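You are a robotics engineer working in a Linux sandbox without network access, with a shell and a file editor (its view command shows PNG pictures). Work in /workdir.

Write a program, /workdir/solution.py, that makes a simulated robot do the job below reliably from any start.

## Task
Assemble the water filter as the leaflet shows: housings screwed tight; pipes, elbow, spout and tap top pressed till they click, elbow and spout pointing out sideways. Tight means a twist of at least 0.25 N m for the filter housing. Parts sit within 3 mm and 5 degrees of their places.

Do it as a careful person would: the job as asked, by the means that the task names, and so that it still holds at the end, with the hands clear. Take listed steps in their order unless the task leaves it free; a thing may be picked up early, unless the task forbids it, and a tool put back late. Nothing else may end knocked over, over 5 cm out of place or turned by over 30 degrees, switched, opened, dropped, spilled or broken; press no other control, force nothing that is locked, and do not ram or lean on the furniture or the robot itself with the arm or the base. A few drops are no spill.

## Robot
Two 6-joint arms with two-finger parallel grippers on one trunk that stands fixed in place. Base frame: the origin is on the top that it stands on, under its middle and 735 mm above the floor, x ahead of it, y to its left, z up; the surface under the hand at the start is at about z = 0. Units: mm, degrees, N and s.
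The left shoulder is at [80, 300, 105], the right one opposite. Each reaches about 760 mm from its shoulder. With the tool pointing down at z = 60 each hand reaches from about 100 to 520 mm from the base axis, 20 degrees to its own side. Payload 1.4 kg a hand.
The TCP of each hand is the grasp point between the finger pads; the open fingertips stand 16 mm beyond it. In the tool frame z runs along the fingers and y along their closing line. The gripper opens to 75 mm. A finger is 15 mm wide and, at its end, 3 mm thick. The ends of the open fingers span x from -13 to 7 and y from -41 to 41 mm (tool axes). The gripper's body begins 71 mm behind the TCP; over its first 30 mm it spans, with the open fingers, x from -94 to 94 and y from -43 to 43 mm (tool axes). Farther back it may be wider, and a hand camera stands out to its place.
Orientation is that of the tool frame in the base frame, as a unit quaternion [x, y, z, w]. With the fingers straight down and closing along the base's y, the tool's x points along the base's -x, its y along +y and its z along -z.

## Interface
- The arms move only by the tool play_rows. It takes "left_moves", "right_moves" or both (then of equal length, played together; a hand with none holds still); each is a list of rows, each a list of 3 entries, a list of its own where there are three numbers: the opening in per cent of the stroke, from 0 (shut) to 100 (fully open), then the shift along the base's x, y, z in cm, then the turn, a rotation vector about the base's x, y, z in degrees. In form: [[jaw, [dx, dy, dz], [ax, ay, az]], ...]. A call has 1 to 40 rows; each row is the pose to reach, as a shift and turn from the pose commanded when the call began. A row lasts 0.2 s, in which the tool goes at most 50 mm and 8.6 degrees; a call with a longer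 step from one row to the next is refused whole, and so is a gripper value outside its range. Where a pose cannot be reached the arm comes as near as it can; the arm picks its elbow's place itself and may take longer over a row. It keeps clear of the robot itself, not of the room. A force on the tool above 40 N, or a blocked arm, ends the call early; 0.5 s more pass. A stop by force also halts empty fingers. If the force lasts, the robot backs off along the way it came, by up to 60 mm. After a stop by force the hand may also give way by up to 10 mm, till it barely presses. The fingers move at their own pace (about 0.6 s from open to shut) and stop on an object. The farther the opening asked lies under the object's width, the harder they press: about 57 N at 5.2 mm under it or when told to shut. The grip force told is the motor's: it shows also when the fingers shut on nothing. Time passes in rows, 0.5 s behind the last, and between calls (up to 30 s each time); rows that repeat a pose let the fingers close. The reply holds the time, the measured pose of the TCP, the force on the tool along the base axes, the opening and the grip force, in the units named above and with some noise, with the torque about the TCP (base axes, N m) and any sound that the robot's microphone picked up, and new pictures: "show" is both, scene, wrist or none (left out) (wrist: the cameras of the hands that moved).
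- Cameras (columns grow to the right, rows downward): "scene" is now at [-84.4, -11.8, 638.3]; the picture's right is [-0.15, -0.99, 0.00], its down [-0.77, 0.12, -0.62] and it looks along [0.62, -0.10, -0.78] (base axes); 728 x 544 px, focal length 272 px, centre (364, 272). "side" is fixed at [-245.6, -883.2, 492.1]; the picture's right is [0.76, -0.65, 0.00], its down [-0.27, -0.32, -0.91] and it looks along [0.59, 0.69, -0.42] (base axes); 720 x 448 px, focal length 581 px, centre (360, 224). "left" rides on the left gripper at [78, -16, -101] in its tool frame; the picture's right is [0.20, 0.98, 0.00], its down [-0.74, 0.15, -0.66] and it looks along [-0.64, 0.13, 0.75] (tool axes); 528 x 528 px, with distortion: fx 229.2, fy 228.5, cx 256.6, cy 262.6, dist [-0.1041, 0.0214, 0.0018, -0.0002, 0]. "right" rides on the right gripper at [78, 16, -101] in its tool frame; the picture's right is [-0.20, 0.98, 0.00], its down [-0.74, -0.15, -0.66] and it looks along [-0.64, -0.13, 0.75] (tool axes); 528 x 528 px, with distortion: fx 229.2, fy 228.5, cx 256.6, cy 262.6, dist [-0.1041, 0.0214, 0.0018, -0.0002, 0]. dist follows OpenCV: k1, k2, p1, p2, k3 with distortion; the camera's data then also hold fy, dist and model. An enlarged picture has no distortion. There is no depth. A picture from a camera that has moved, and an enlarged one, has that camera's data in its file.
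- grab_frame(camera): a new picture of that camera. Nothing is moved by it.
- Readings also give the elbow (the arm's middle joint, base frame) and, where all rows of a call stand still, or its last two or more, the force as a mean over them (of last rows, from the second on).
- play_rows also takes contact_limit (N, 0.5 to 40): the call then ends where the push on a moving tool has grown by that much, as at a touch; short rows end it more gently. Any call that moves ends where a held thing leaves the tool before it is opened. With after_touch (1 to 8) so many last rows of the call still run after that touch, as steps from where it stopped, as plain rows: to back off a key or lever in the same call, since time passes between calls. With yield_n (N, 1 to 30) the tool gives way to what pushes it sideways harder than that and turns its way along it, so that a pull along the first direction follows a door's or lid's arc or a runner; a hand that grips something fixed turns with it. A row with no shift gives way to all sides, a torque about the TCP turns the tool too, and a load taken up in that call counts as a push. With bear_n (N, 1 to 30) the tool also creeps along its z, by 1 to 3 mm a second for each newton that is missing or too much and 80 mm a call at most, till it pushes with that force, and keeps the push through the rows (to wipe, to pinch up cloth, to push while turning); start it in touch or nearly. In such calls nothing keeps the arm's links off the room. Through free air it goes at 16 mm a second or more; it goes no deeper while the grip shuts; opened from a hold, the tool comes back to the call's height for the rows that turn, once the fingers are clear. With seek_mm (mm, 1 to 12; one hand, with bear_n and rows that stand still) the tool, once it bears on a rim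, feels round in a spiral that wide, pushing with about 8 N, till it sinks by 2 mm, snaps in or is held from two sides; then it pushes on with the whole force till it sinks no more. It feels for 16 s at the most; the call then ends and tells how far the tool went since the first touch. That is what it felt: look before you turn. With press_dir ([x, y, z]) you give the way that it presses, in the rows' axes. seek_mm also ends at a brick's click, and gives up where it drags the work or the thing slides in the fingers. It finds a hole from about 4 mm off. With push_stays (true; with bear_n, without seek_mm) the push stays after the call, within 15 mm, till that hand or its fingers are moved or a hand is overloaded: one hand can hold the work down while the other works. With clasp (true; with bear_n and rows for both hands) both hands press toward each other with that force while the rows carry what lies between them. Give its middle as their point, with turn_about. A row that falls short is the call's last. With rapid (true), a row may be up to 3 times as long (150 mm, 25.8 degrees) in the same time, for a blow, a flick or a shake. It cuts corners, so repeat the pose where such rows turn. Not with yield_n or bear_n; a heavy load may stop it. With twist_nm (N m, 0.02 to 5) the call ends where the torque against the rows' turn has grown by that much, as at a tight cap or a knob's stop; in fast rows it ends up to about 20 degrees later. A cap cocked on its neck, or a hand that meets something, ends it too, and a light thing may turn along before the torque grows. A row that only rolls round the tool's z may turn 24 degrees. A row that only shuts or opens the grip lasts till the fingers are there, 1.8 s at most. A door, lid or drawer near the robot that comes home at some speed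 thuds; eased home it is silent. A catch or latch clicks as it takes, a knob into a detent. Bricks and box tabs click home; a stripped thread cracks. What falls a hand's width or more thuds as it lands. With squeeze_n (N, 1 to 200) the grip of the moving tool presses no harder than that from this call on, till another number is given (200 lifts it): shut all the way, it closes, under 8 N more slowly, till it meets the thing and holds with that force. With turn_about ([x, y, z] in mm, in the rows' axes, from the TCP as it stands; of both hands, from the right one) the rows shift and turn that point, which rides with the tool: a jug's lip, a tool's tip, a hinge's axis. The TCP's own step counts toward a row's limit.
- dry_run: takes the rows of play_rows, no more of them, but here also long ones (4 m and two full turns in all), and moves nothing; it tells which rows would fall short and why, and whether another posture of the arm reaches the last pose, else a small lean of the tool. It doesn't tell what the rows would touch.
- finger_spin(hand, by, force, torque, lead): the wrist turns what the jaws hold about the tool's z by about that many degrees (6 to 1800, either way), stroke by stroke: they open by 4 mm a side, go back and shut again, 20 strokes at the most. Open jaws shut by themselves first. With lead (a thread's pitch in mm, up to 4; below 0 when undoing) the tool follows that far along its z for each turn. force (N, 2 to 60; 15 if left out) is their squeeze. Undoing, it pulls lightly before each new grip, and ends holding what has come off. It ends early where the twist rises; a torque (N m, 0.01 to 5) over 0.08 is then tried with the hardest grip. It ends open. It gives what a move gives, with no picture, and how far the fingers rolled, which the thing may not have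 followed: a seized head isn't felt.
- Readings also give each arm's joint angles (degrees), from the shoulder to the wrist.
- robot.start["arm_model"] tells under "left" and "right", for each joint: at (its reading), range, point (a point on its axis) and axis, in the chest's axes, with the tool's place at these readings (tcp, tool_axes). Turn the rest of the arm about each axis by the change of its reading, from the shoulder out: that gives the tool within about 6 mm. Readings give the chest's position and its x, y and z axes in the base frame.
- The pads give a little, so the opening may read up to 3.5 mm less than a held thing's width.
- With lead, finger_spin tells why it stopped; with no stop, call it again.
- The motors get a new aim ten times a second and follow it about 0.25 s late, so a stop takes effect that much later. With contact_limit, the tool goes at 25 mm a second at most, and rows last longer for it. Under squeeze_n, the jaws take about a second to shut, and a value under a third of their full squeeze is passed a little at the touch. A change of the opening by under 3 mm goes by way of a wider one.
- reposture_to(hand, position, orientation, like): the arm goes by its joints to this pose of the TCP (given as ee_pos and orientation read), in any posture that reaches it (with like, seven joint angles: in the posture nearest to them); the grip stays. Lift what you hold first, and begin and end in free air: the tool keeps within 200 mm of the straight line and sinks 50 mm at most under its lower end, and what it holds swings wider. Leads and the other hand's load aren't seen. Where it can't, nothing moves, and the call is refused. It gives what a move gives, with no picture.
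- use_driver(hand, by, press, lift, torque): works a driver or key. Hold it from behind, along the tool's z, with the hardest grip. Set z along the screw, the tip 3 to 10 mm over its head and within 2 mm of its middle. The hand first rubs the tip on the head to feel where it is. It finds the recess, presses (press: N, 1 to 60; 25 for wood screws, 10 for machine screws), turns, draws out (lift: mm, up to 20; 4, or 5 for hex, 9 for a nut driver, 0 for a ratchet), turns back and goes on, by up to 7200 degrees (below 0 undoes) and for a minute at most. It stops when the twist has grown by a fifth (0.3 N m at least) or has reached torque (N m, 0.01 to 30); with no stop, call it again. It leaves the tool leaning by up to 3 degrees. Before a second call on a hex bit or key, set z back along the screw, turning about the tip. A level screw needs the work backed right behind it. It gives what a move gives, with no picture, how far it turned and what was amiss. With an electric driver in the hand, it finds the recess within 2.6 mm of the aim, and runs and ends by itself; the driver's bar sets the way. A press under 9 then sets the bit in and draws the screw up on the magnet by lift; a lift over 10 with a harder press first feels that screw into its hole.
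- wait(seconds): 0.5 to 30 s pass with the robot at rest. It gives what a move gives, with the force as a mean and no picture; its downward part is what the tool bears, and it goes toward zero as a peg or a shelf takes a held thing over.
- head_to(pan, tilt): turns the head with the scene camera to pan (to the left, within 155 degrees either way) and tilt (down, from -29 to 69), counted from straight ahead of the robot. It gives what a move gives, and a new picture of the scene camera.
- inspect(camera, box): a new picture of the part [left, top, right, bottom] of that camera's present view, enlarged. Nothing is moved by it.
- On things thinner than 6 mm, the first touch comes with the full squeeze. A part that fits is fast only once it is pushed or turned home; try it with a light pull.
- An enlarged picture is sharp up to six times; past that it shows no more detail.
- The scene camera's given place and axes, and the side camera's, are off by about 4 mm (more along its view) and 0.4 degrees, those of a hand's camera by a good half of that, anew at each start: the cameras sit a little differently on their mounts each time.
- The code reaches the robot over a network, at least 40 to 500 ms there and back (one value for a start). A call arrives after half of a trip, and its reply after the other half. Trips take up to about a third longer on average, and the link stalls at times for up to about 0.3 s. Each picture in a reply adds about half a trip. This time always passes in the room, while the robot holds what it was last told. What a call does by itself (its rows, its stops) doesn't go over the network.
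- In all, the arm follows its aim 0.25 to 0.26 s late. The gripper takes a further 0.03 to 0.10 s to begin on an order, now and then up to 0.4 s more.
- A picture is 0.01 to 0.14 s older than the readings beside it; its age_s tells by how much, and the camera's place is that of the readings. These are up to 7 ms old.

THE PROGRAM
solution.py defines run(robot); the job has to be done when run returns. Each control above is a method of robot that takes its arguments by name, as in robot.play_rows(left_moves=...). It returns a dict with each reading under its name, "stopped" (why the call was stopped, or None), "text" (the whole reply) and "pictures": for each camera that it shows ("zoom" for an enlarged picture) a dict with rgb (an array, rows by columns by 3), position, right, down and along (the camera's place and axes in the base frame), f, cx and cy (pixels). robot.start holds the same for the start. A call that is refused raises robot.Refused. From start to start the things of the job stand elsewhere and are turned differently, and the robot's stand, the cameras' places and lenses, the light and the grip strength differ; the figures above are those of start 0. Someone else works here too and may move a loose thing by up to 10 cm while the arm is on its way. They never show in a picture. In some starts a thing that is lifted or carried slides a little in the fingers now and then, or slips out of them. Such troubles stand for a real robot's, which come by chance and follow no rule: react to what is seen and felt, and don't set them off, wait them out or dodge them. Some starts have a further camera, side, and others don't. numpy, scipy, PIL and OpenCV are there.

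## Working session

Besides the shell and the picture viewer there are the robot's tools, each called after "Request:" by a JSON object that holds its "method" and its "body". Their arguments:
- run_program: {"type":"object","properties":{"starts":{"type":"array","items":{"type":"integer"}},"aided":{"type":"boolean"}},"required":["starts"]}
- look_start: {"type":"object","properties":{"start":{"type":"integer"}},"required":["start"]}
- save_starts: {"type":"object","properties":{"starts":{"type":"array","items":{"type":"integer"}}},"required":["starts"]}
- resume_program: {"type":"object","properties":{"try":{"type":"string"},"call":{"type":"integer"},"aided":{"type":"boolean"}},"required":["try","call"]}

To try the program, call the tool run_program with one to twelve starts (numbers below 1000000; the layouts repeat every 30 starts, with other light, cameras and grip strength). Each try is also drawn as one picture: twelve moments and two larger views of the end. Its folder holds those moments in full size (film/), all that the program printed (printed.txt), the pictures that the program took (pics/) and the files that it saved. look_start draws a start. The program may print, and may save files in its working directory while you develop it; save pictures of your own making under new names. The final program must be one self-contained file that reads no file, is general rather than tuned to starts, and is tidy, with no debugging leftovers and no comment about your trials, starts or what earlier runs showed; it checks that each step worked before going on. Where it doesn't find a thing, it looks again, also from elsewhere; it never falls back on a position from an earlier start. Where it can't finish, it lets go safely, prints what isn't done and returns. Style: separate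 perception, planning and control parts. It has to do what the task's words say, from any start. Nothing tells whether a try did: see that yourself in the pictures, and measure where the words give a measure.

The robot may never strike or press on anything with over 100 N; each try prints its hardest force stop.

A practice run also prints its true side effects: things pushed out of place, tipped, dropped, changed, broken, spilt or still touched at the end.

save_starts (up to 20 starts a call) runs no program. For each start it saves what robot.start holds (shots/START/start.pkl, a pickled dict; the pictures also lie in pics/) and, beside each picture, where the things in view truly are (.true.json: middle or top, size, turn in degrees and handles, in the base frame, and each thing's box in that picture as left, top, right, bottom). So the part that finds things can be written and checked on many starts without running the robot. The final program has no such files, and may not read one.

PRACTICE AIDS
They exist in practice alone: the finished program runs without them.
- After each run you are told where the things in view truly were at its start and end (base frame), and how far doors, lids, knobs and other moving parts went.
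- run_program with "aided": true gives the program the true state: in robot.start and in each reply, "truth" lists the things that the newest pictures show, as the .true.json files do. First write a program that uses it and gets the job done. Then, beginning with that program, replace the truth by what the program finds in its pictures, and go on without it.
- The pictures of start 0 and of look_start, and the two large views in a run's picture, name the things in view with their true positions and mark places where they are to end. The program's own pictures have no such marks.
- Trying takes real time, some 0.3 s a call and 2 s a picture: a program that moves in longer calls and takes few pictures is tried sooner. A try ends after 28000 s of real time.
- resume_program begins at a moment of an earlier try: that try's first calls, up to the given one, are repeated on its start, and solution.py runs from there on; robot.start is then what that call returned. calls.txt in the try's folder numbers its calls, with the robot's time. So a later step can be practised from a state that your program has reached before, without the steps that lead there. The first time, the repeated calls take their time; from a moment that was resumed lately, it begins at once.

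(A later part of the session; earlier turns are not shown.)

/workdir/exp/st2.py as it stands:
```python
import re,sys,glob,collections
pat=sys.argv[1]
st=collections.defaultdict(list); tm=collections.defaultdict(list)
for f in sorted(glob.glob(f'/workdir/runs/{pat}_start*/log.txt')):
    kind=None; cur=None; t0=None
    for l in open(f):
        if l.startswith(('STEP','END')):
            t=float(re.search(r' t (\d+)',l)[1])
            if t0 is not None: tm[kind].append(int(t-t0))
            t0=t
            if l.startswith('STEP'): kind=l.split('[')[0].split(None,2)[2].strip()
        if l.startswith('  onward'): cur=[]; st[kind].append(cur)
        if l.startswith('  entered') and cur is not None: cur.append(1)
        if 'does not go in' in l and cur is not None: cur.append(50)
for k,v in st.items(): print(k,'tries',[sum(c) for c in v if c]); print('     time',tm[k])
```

```bash
cd /workdir; ls runs | tail -14; python3 exp/st2.py 022 2>&1 | head -80; wc -l src/*
```

```text
021_start41
021_start47
022_start32
022_start34
022_start35
022_start36
022_start38
022_start39
022_start50
022_start51
022_start53
022_start57
022_start58
022_start77
seal ring tries [1, 1, 1, 2, 1, 1, 1, 1, 1, 1, 1, 1, 1, 1, 1, 1, 1, 1, 1, 1, 1, 1, 1, 1, 2, 1, 1, 1, 1, 2, 1, 1, 1, 1, 1, 1]
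     time [34, 37, 32, 51, 40, 86, 44, 33, 39, 31, 30, 30, 49, 34, 33, 38, 33, 34, 75, 29, 25, 28, 30, 29, 76, 36, 39, 40, 59, 54, 39, 38, 40, 30, 35, 43]
white sediment cartridge tries [1, 1, 1, 1, 1, 1, 1, 1, 1, 1, 1, 1]
     time [34, 38, 41, 35, 36, 39, 35, 35, 42, 45, 40, 37]
black carbon cartridge tries [2, 1, 1, 1, 1, 1, 1, 1, 1, 1, 1, 1]
     time [40, 64, 33, 36, 26, 36, 29, 37, 31, 36, 29, 36]
orange resin cartridge tries [1, 1, 1, 1, 1, 1, 1, 1, 1, 1, 1, 1]
     time [33, 96, 35, 30, 38, 51, 39, 41, 40, 39, 42, 31]
top guide tries [1, 1, 2, 1, 2, 1, 1, 1, 1, 1, 1, 1, 1, 1, 1, 1, 1, 6, 2, 1, 1, 2, 1, 1, 2, 1, 1, 1, 1, 1, 2, 2, 2, 2, 1, 1]
     time [27, 24, 63, 46, 61, 83, 29, 32, 28, 36, 34, 62, 37, 30, 79, 34, 32, 127, 58, 38, 34, 50, 112, 112, 63, 30, 34, 37, 30, 29, 57, 102, 53, 69, 35, 82]
housing tries [1, 1, 1, 1, 1, 1, 1, 1, 1, 1, 1, 1, 1, 1, 1, 1, 1, 1, 1, 2, 1, 1, 1, 1, 1, 1, 1, 1, 2, 1, 1, 1, 1, 1, 1, 1]
     time [187, 192, 199, 205, 219, 188, 196, 210, 212, 205, 240, 241, 198, 204, 204, 198, 211, 231, 192, 217, 179, 178, 187, 194, 228, 203, 222, 193, 232, 214, 199, 199, 213, 220, 196, 209]
link pipe tries [1, 1, 1, 1, 2, 1, 1, 1, 1, 1, 1, 1, 1, 1, 1, 1, 1, 2, 1, 1, 1, 1, 2, 1]
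     time [53, 34, 41, 41, 52, 35, 57, 44, 46, 35, 45, 41, 31, 90, 32, 31, 43, 61, 34, 40, 39, 32, 65, 51]
elbow tries [1, 1, 1, 1, 1, 1, 1, 1, 2, 1, 1, 1, 1, 1, 4, 1, 1, 1, 4, 1, 1, 57, 4, 1, 1, 1]
     time [144, 181, 137, 109, 310, 548, 133, 65, 196, 549, 93, 146]
trim ring tries [1, 1, 1, 1, 1, 1, 1, 1, 1, 1, 1, 1, 1, 1, 1]
     time [69, 39, 36, 98, 32, 34, 37, 70, 152, 57, 45, 44]
spout tries [1, 1, 1, 2, 2, 1, 1, 1, 1, 2, 1, 1, 1, 57, 1, 3, 1, 1, 1]
     time [54, 59, 91, 88, 94, 139, 236, 214, 94, 242, 64, 257]
tap top tries [1, 1, 1, 1, 1, 57, 1, 1, 1, 1, 1, 1, 1]
     time [57, 41, 60, 76, 43, 195, 35, 37, 46, 98, 42, 42]
      0 src/__pycache__
     55 src/devlog.py
    190 src/s10_geometry.py
    224 src/s20_shapes.py
    260 src/s25_catalogue.py
    307 src/s30_vision.py
    508 src/s40_finding.py
    129 src/s50_calibration.py
    495 src/s60_grasps.py
    129 src/s65_paths.py
    215 src/s70_arm.py
    310 src/s80_eyes.py
    526 src/s85_hands.py
    277 src/s90_job.py
   3625 totalwc: src/__pycache__: Is a directory
```

```bash
cd /workdir; for d in runs/022_*; do echo "== $d"; grep -E "TURNED|FAILED|failed|LOST|TWICE" $d/log.txt | cut -c1-220 | head -14; done
```

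```text
== runs/022_start32
   TWICE black 0.68 0.85 along -7.14 [-7.76 -3.69 2.36] [0.15 1.51 -0.20] #63
   TWICE top g 0.48 0.44 along -1.92 [-1.63 -0.99 0.86] [1.92 3.60 -1.09] #105
   TWICE elbow 0.53 0.65 along -3.02 [0.51 0.75 2.88] [0.08 0.30 -0.69] #155
  TURNED elbow 0.69 0.86 0.53 -28.96 #163
  TURNED elbow 0.68 0.94 -0.68 -28.21 #164
   TWICE elbow 0.54 0.48 along 0.45 [-0.24 0.22 -0.42] [0.39 0.13 0.23] #180
  TURNED elbow 0.70 0.86 0.42 -2.43 #181
   TWICE spout 0.44 0.54 along -1.85 [-0.01 -1.76 0.65] [0.05 0.06 2.22] #214
  TURNED spout 0.56 0.98 1.29 1.56 #215
== runs/022_start34
   TWICE seal  0.65 0.69 along -0.57 [0.47 0.50 0.24] [3.16 -0.56 -0.08] #37
  LOST black carbon cartridge 0.10
   TWICE top g 0.55 0.63 along -3.90 [-2.77 -1.77 2.14] [0.69 -0.95 0.57] #133
   TWICE elbow 0.55 0.59 along -0.11 [-0.01 -0.06 0.14] [-0.23 0.53 0.95] #224
  TURNED elbow 0.67 0.88 0.63 -2.58 #225
   TWICE spout 0.42 0.53 along -2.22 [-0.05 -2.38 -0.02] [-0.62 0.01 0.21] #239
  TURNED spout 0.53 0.97 0.75 0.07 #240
== runs/022_start35
   TWICE link  0.34 0.53 along -3.93 [-1.66 -1.93 3.19] [0.11 -0.45 -2.98] #139
   TWICE elbow 0.53 0.68 along 0.53 [-0.26 -0.36 -0.42] [-0.09 -0.28 0.17] #162
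  TURNED elbow 0.70 0.86 0.59 -1.62 #163
   TWICE spout 0.47 0.47 along 0.46 [-0.27 1.30 -0.11] [0.54 0.09 2.17] #179
  TURNED spout 0.55 0.97 0.82 3.15 #180
  TURNED spout 0.48 1.00 0.28 -0.40 #181
== runs/022_start36
   TWICE elbow 0.43 0.68 along -2.72 [-0.92 -1.06 2.41] [-0.49 0.31 -0.49] #175
  TURNED elbow 0.70 0.86 0.70 0.38 #176
FAILED 15
FAILED 16
== runs/022_start38
   TWICE elbow 0.69 0.73 along -1.62 [0.54 0.10 1.54] [0.20 -0.40 -0.37] #179
   TWICE elbow 0.68 0.73 along -0.76 [0.39 -0.28 0.71] [-0.34 -0.37 -0.20] #182
  TURNED elbow 0.66 0.87 0.77 -2.13 #190
   TWICE spout 0.23 0.55 along -2.32 [-0.17 -2.08 1.87] [1.08 -0.29 2.29] #205
   TWICE spout 0.31 0.43 along -2.52 [0.18 -2.55 0.30] [1.41 -0.71 1.16] #208
  TURNED spout 0.52 0.98 0.58 1.09 #209
== runs/022_start39
   TWICE top g 0.60 0.71 along -2.32 [-2.09 0.44 1.16] [0.04 1.39 -2.29] #109
   TWICE top g 0.62 0.55 along -1.65 [-1.37 0.48 0.84] [0.27 0.59 0.42] #113
   TWICE elbow 0.46 0.24 along -2.47 [1.84 -1.38 0.95] [-0.23 0.11 3.25] #190
  TURNED elbow 0.55 0.96 -0.48 -11.68 #191
  TURNED elbow 0.43 0.91 0.15 -11.87 #192
  TURNED elbow 0.58 0.98 0.20 -11.73 #193
   TWICE elbow 0.68 0.71 along -2.12 [0.21 -0.48 2.06] [0.29 0.13 0.27] #290
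   TWICE elbow 0.63 0.70 along -0.38 [0.07 -0.45 0.30] [-0.30 0.01 0.07] #293
   TWICE elbow 0.72 0.69 along 0.30 [0.33 0.43 -0.26] [0.45 -0.58 -0.51] #296
   TWICE elbow 0.70 0.75 along -1.14 [-0.05 -0.31 1.12] [0.21 0.40 0.45] #299
FAILED 14
   TWICE spout 0.51 0.53 along -0.26 [-0.22 0.38 -0.26] [2.55 1.17 3.30] #322
   TWICE spout 0.49 0.51 along -0.21 [-0.02 0.31 -0.11] [0.59 -0.04 0.98] #325
  TURNED spout 0.43 1.00 0.40 0.40 #326
== runs/022_start50
   TWICE top g 0.47 0.65 along -4.01 [-1.73 -3.20 1.90] [-1.65 -0.11 -0.29] #84
   TWICE housi 0.40 0.12 along 0.05 [-0.05 0.04 -0.03] [0.04 -0.04 -0.07] #125
   TWICE elbow 0.62 0.66 along -1.25 [0.39 -0.34 1.19] [-0.35 0.25 -0.02] #167
   TWICE elbow 0.53 0.62 along -1.74 [1.14 0.13 1.35] [0.33 0.23 0.81] #175
  TURNED elbow 0.66 0.87 0.43 -1.92 #176
   TWICE spout 0.38 0.35 along -0.95 [4.29 0.02 0.31] [-0.17 -1.19 -4.16] #193
   TWICE spout 0.36 0.48 along -4.59 [2.81 -3.97 0.33] [0.41 -0.45 5.09] #203
  TURNED spout 0.51 0.97 0.79 -3.84 #212
  TURNED spout 0.45 1.00 0.92 -11.72 #213
  TURNED spout 0.54 1.00 0.79 -1.66 #214
  TURNED spout 0.50 0.97 0.72 -7.96 #230
  TURNED spout 0.51 1.00 0.05 -7.36 #231
   TWICE spout 0.48 0.45 along 1.23 [-0.09 0.90 -0.92] [-1.40 0.56 -1.50] #247
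  TURNED spout 0.48 0.98 0.67 2.96 #248
== runs/022_start51
   TWICE top g 0.47 0.56 along -5.99 [-3.54 -4.55 2.00] [-1.31 1.68 -0.21] #83
   TWICE elbow 0.61 0.52 along -3.60 [-0.70 -3.52 -0.64] [-0.51 -0.08 -0.47] #185
  TURNED elbow 0.65 0.88 0.73 -0.51 #186
   TWICE spout 0.43 0.49 along -3.79 [-2.22 -3.07 0.62] [-1.26 0.87 0.92] #218
   TWICE spout 0.55 0.48 along -1.35 [-0.15 -1.33 0.36] [-0.80 0.15 0.21] #234
  TURNED spout 0.51 0.97 0.59 -6.21 #243
  TURNED spout 0.49 1.00 0.38 -1.01 #244
  TURNED spout 0.51 1.00 0.25 0.64 #245
== runs/022_start53
   TWICE seal  0.69 0.58 along -2.69 [1.60 -1.59 1.49] [-0.86 -0.51 0.11] #29
   TWICE top g 0.42 0.64 along -4.52 [-0.75 -3.75 2.72] [0.08 2.05 0.12] #83
   TWICE link  0.40 0.45 along -4.42 [2.09 -2.25 3.42] [-1.34 -1.13 2.56] #147
   TWICE elbow 0.70 0.74 along -1.70 [0.43 0.01 1.65] [-0.05 -0.09 -0.10] #157
   TWICE elbow 0.70 0.73 along -0.65 [0.19 -0.16 0.63] [-0.29 -0.01 -0.01] #160
   TWICE elbow 0.68 0.62 along 1.06 [-0.33 0.20 -1.02] [0.25 0.25 0.09] #163
   TWICE elbow 0.72 0.74 along -1.17 [0.20 -0.15 1.17] [-0.33 0.07 -0.08] #166
  TURNED elbow 0.68 0.87 0.76 -0.70 #174
   TWICE spout 0.35 0.60 along -3.56 [-0.14 -3.80 -0.12] [-0.72 0.25 0.56] #232
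  TURNED spout 0.54 0.98 0.72 1.20 #233
== runs/022_start57
   TWICE seal  0.73 0.60 along -2.02 [0.65 1.50 1.19] [0.16 -0.52 0.10] #53
   TWICE housi 0.26 0.39 along 0.32 [0.05 -0.19 -0.64] [0.05 -1.62 0.30] #127
   TWICE elbow 0.67 0.64 along -1.19 [-0.11 0.16 1.17] [-0.13 -0.26 0.19] #171
   TWICE elbow 0.58 0.52 along -2.34 [2.16 -0.92 0.12] [0.10 -0.08 -7.38] #180
   TWICE elbow 0.63 0.65 along -0.83 [-1.09 0.03 0.81] [-0.49 1.70 -1.73] #231
   TWICE elbow 0.64 0.67 along 0.55 [0.20 -0.13 -0.52] [0.07 -0.15 -0.33] #234
   TWICE elbow 0.66 0.64 along -0.13 [-0.46 -0.23 0.17] [-0.52 0.71 -0.24] #237
   TWICE elbow 0.50 0.50 along 0.37 [-1.65 1.12 -0.86] [2.42 4.11 -1.04] #240
FAILED 14
  TURNED spout 0.54 0.99 0.37 25.18 #288
  TURNED spout 0.57 1.00 0.30 2.60 #308
== runs/022_start58
   TWICE top g 0.39 0.62 along -3.37 [-1.73 -1.97 2.14] [0.45 -0.64 -0.52] #82
   TWICE top g 0.49 0.64 along -5.04 [-3.57 -2.94 2.28] [0.33 1.11 0.69] #115
   TWICE top g 0.61 0.54 along -3.71 [-0.19 -3.36 1.69] [-1.38 0.10 0.25] #129
  TURNED elbow 0.70 0.88 0.63 -0.27 #178
   TWICE spout 0.50 0.56 along -1.93 [0.10 -1.91 0.34] [0.11 0.01 1.24] #196
  TURNED spout 0.56 0.98 0.91 0.71 #197
== runs/022_start77
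   TWICE top g 0.62 0.73 along -4.83 [2.80 -3.80 1.20] [-0.31 -0.84 0.01] #92
   TWICE link  0.47 0.59 along -2.71 [2.24 -0.81 1.46] [-0.83 -2.34 0.06] #150
   TWICE elbow 0.30 0.37 along -1.47 [1.36 -0.97 0.67] [-1.10 -1.22 -0.73] #173
  TURNED elbow 0.72 0.86 0.42 0.14 #174
   TWICE spout 0.45 0.47 along 1.54 [0.78 -0.60 -1.28] [-0.32 -0.42 0.39] #210
   TWICE spout 0.50 0.47 along -1.27 [-0.50 -1.16 0.35] [-0.45 0.40 0.61] #216
  TURNED spout 0.60 1.00 0.67 -0.18 #217
```

```bash
cd /workdir; cat src/s90_job.py; cat exp/t2.py
```

```text
from s85_hands import *  #DEV

# ======================================================================================
# CONTROL, THE JOB: the leaflet's steps one after the other, and what to do when one goes wrong.
# ======================================================================================

TROUBLES_PER_STEP = 14
MOVES_PER_STEP = 40
LONGEST_JOB = 4500.0
HEAD_TILTS = (52.0, 45.0, 59.0)


class Job:
    def __init__(self, robot):
        self.hands = Hands(robot)
        self.arms, self.eyes = self.hands.arms, self.hands.eyes
        self.robot = robot
        self.failed_seatings, self.never_found, self.trouble, self.last_stop, self.searched = 0, 0, None, None, False

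    @property
    def world(self):
        return self.eyes.world

    def begin(self, head_tilt):
        self.hands.rise()
        self.eyes.survey(self.eyes.first_survey(head_tilt))
        for arm in self.arms.values():
            self.attempt(self.hands.calibrate, arm)
        all_found = lambda: not missing_parts(self.world, CLEAR)
        self.attempt(self.hands.search, Survey(self.world, self.eyes.head, False), [kind for kind, _ in STEPS], all_found)
        self.never_found = sum(missing_parts(self.world).values())
        return True

    def attempt(self, action, *arguments):
        """Returns what the action returns, or None after trouble."""
        try:
            return action(*arguments)
        except (Trouble, self.robot.Refused) as trouble:
            log(" TROUBLE", trouble, now())  #DEV
            self.trouble = trouble
            return None

    def look_round(self):
        for arm in self.arms.values():
            self.hands.park(arm)
        self.eyes.survey(on_base=True)

    # ---- choosing what to carry ----

    def find(self, kind):
        """Searches till a loose part of a kind is seen clearly. Once the whole table has been searched, one that
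        shows faintly even from close by will do."""
        world, hands = self.world, self.hands
        found = lambda: world.loose(kind, CLEAR)
        for part in world.loose(kind):
            if part.doubt != CLEAR and part.misses > 1:
                world.refute(part)
        if not found():
            hands.verify([kind])
        for _ in range(2):
            if not found() and not (self.searched and world.loose(kind)):
                self.look_round()
                hands.search(Survey(world, self.eyes.head, True), [kind], found)
                self.searched = True
            if world.loose(kind):
                return
            world.refuted = [entry for entry in world.refuted if entry[0] is not kind]
            world.parts = [part for part in world.parts if part.doubt == CLEAR]
        raise Trouble(f"no {kind.name} is to be found")

    def cheapest(self, choices, slack):
        """Of some parts with their goals, the one that is easiest to carry, with its goal and its first leg."""
        routes = [(part, goal, Router(self.world, self.arms, part, goal, slack=slack).best()) for part, goal in choices]
        cost = lambda part, _, leg: leg.cost + 8.0 * (part.doubt + len(self.world.burdens(part))) + 4.0 * part.misses
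        return min((route for route in routes if route[2] is not None), default=None, key=lambda route: cost(*route))

    def unburdened(self, route, slack):
        """A part is first freed of what lies on it and, if it is hard to see or to take, of what lies against it."""
        part, world = route[0], self.world
        on_top = [(near, None) for near in world.burdens(part) if part not in world.burdens(near)]
        freeing = self.cheapest(on_top, slack) or self.cheapest(on_top, slack + 2.0)
        if freeing is not None:
            log("  burden", freeing[0].kind.name, freeing[0].middle)  #DEV
            return freeing
        if part.doubt == UNCLEAR or part.misses > 1:
            freeing = self.cheapest([(near, None) for near in world.touching(part)], slack)
            if freeing is not None:
                part.doubt, part.misses = min(part.doubt, UNCHECKED), 0
                return freeing
        return route

    def is_setback(self, route):
        """Whether the last stop has not made the way to the place any shorter."""
        return self.last_stop is not None and route[1] is not None and route[2].cost > self.last_stop.cost - 2.0

    def choose(self, kind, target):
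        """The part to carry next, where to (None: out of the way), and the first leg. The margins are cut only
        as far as need be."""
        world = self.world
        intruders = world.intruders(kind, target)
        if not intruders:
            self.find(kind)
        choices = [(part, target if part.kind is kind else None) for part in intruders[:1] or world.loose(kind)]
        for slack in (0.0, 2.0, 4.0):
            route = self.cheapest(choices, slack)
            if route is not None and self.is_setback(route):
                eased = self.cheapest(choices, slack + 2.0)
                route = eased if eased is not None and eased[2].cost < route[2].cost - 3.0 else route
            if route is not None:
                return self.unburdened(route, slack)
            for blocker in (blocker for choice in choices if slack for blocker in blockers(world, self.arms, *choice, slack)):
                route = self.cheapest([(blocker, None)], 0.0) or self.cheapest([(blocker, None)], slack)
                log("  blocker", blocker.kind.name, blocker.middle, slack, route is not None)  #DEV
                if route is not None:
                    return route
        world.shunned = []
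        for part, _ in choices:
            self.hands.examine(self.hands.nearest_arm(part.middle), part)
        raise Trouble(f"there is no way to bring the {kind.name} to its place")

    def onward(self, goal):
        """The next leg for the part in the hand, as it truly lies in the fingers."""
        hands, legs = self.hands, []
        router = lambda goal, slack: Router(self.world, self.arms, hands.held, goal, hands.holding(), slack=slack)
        for slack in (1.5, 3.0, 4.5):
            legs += filter(None, [router(goal, slack).best()])
            if legs and (legs[-1].final or goal is None):
                return legs[-1]
        if legs or goal is not None:
            return legs[0] if legs else self.onward(None)
        leg = router(None, 1.5).set_down_anyhow(hands.holder.hand)
        log("  anyhow", leg and leg.cost)  #DEV
        if leg is None:
            raise Trouble(f"there is nowhere to put the {hands.held.kind.name}")
        return leg

    # ---- one step of the leaflet ----

    def carry(self, kind, place):
        """Carries a part one leg nearer to the place."""
        hands, world = self.hands, self.world
        if hands.held is None:
            part, goal, leg = route = self.choose(kind, world.base @ place)
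            if self.is_setback(route):
                world.shunned.append(self.last_stop.target @ self.last_stop.T)
            self.last_stop, self.failed_seatings = None, 0
            hands.pick(part, hands.approach(part, leg, goal))
        else:
            seen = hands.seems_held(SLIPPED_GRIP)
            goal = place if seen and hands.held.kind is kind and self.failed_seatings < 2 else None
        if not hands.check_held():
            raise Trouble(f"the {kind.name} has slipped out of the fingers")
        part, leg = hands.held, self.onward(None if goal is None else world.base @ place)
        log("  onward", leg.cost, "final" if leg.final else "stop", leg.target[:3, 3], leg.target[2, :3])  #DEV
        self.failed_seatings += 1
        self.last_stop = None if leg.final or goal is None else leg
        with hands.shunning(leg.target @ leg.T):
            if not leg.seated:
                return hands.put_down(leg)
            hands.seat(leg)
        if leg.final:
            part.place = pose(hands.place[:3, :3], place[:3, 3])
        hands.let_go()

    def confirm(self, part):
        """Looks whether a part sits in its place, from a second side if need be. If not, it counts as loose again."""
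        arm = min(self.arms.values(), key=lambda arm: norm(arm.tool[:3, 3] - part.middle))
        self.hands.calibration.loosen_base((1.5, 1.5, 0.3), (0.2, 0.2, 0.5))
        if part.kind.finish == "click":
            well, seen = self.points_right(part) if part.kind in POINTERS else (True, None)
        else:
            well, seen = self.eyes.sits_well(arm, part) if norm(arm.tool[:3, 3] - part.middle) < 200.0 else (False, None)
            if not well and self.hands.view_from_elsewhere(arm, part, [arm.eye]):
                well, seen = self.eyes.sits_well(arm, part)
        part.finished = well
        if not well:
            part.place = None
            if seen is None:
                self.world.parts.remove(part)
            else:
                part.T = seen
            raise Trouble(f"the {part.kind.name} does not sit in its place")

    def points_right(self, part):
        """Whether a part that has clicked points where it should, unless looks from above deny it; and its pose."""
        hands, angles = self.hands, []
        from_low = lambda eye: ramp(unit(eye - part.middle)[2], 0.9, 0.5)
        for arm in self.arms.values():
            hands.park(arm)
        for view in hands.witnesses(part.kind, part.T, from_low, True, [hands.nearest_arm(part.middle)] * 3):
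            angles += [angle for angle in [self.eyes.turned_by(view, part)] if angle is not None]
            sizes = np.abs(angles) / DEG
            if len(sizes) == 3 or (len(sizes) == 2 and np.ptp(sizes) < 3.0) or (len(sizes) == 1 and sizes[0] < 2.7):
                break
        if not angles:
            return True, part.T
        size = np.median(np.abs(angles))
        typical = min(angles, key=lambda angle: abs(abs(angle) - size))
        return size < (3.8 if len(angles) > 1 else 8.0) * DEG, part.T @ turn(2, typical)

    def occupant(self, kind, place):
        return next((part for part in self.world.parts if part.kind is kind and part.place is not None
                     and norm(part.place[:3, 3] - place[:3, 3]) < 5.0), None)

    def advance(self, kind, place):
        """Does the next thing that a step needs."""
        part = self.occupant(kind, place)
        if part is None:
            self.carry(kind, place)
        elif kind is HOUSING:
            self.hands.screw(part)
        else:
            self.confirm(part)
        return True

    def recover(self):
        """After trouble: gets the hands clear, and takes stock."""
        hands = self.hands
        for arm in self.arms.values():
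            arm.synchronise()
        if hands.check_held() and hands.place is not None:
            if hands.holder.clicked():
                hands.held.place = hands.place
                hands.let_go()
            elif norm(hands.offset()[:2]) < 15.0 and hands.offset()[2] < hands.held.kind.hover:
                hands.withdraw(hands.held.kind.hover)
        hands.place = None
        self.failed_seatings += isinstance(self.trouble, Misfit)
        self.look_round()
        if hands.held is None:
            self.account_for_parts()
        return True

    def account_for_parts(self):
        """Searches for parts that have gone missing: they might lie in the way."""
        missing = lambda: sum(missing_parts(self.world).values())
        allowed, self.never_found = self.never_found, missing()
        if missing() > allowed:
            self.hands.search(Survey(self.world, self.eyes.head, True), list(missing_parts(self.world)), lambda: missing() <= allowed)
            self.never_found = missing()

    def fit(self, kind, place):
        """Does one step of the leaflet. Returns whether it is done."""
        troubles, self.world.shunned, self.last_stop, self.searched = 0, [], None, False
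        for _ in range(MOVES_PER_STEP):
            if not self.attempt(self.advance, kind, place):
                troubles += 1
                self.attempt(self.recover)
            part = self.occupant(kind, place)
            if part is not None and part.finished:
                return True
            if troubles == TROUBLES_PER_STEP or max(arm.time for arm in self.arms.values()) > LONGEST_JOB:
                break
        return False

    def leave(self):
        """Puts down what is held, and takes both hands out of the way."""
        hands = self.hands
        for _ in range(3):
            if hands.check_held():
                self.attempt(lambda: hands.put_down(self.onward(None)))
        if hands.held is not None:
            self.attempt(hands.let_go)
        for arm in self.arms.values():
            self.attempt(hands.park, arm)


def run(robot):
    job, left = Job(robot), list(STEPS)
    if any(job.attempt(job.begin, tilt) for tilt in HEAD_TILTS):
        while left and job.fit(*left[0]):
            left.pop(0)
        job.leave()
    if left:
        print(f"Stopped because {job.trouble}. Not fitted: " + ", ".join(kind.name for kind, _ in left))
    else:
        print("The water filter is assembled.")
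import ctypes, fcntl, random, traceback
ctypes.CDLL('libc.so.6').mallopt(-3, 1 << 20)
_survey = Eyes.survey
def _locked(self, *a, **k):
    files = [open(f'/tmp/survey{i}.lock', 'w') for i in range(4)]
    for f in files:
        try: fcntl.flock(f, fcntl.LOCK_EX | fcntl.LOCK_NB); break
        except OSError: pass
    else: fcntl.flock(random.choice(files), fcntl.LOCK_EX)
    try: return _survey(self, *a, **k)
    finally: [f.close() for f in files]
Eyes.survey = _locked
def things(tap):
    t = tap.truth
    if t is None: return []
    if isinstance(t, dict): t = t.get('things', None) or sum([v['things'] if isinstance(v, dict) else v for v in t.values() if isinstance(v, (dict, list))], [])
    return [e for e in t if isinstance(e, dict) and 'centre' in e]
def verdict(job, tap):
    seen = {}
    for x in (-130, 0, 135):
        job.eyes.scene_zoom(apply(job.world.base, np.array(list(itertools.product((x - 45, x + 45), (-70, 60), (0, 110))))))
        seen.update({(e['name'], tuple(e['centre'])): e for e in things(tap)})
    base = [e for e in seen.values() if e['name'] == 'filter base']
    if not base: return log('no truth', str(tap.truth)[:300])
    B = pose(position=base[0]['centre']) @ turn(2, base[0]['yaw'] * DEG)
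    log('TRUTH base', base[0]['centre'], base[0]['yaw'], base[0]['tilt'], '|', ' | '.join(f"{e['name'].split()[-1][:5]} {apply(inverse(B), np.array(e['centre'])).round().astype(int).tolist()} y{wrap((e['yaw'] - base[0]['yaw']) * DEG) / DEG:.0f} t{e['tilt']}" for e in sorted(seen.values(), key=lambda e: e['name']) if e is not base[0]))
def run(robot):
    tap = Tap(robot); job = Job(tap); job.begin(52.0)
    steps(job, tap, ORDER)
def steps(job, tap, order):
    failed, t0 = [], tap.time
    for k in order:
        kind, place = STEPS[k]
        log("STEP", k, kind.name, now()); checkpoint(job, globals())
        tap.deadline = min(tap.time + (520 if kind in (HOUSING, ELBOW, SPOUT) or k == 0 else 300), t0 + 2500)
        try: done = job.fit(kind, place)
        except TimeoutError: done = False
        except Exception: done = False; log(traceback.format_exc())
        if not done:
            failed.append(k); log("FAILED", k); tap.deadline = tap.time + 90
            try: job.leave()
            except Exception: log(traceback.format_exc()); break
            if len(failed) > 2 or tap.time > t0 + 2500: break
    tap.deadline = 1e9
    job.leave(); verdict(job, tap)
    log("END", now()); print('failed', failed, 'last', k)
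ORDER=range(18)
```

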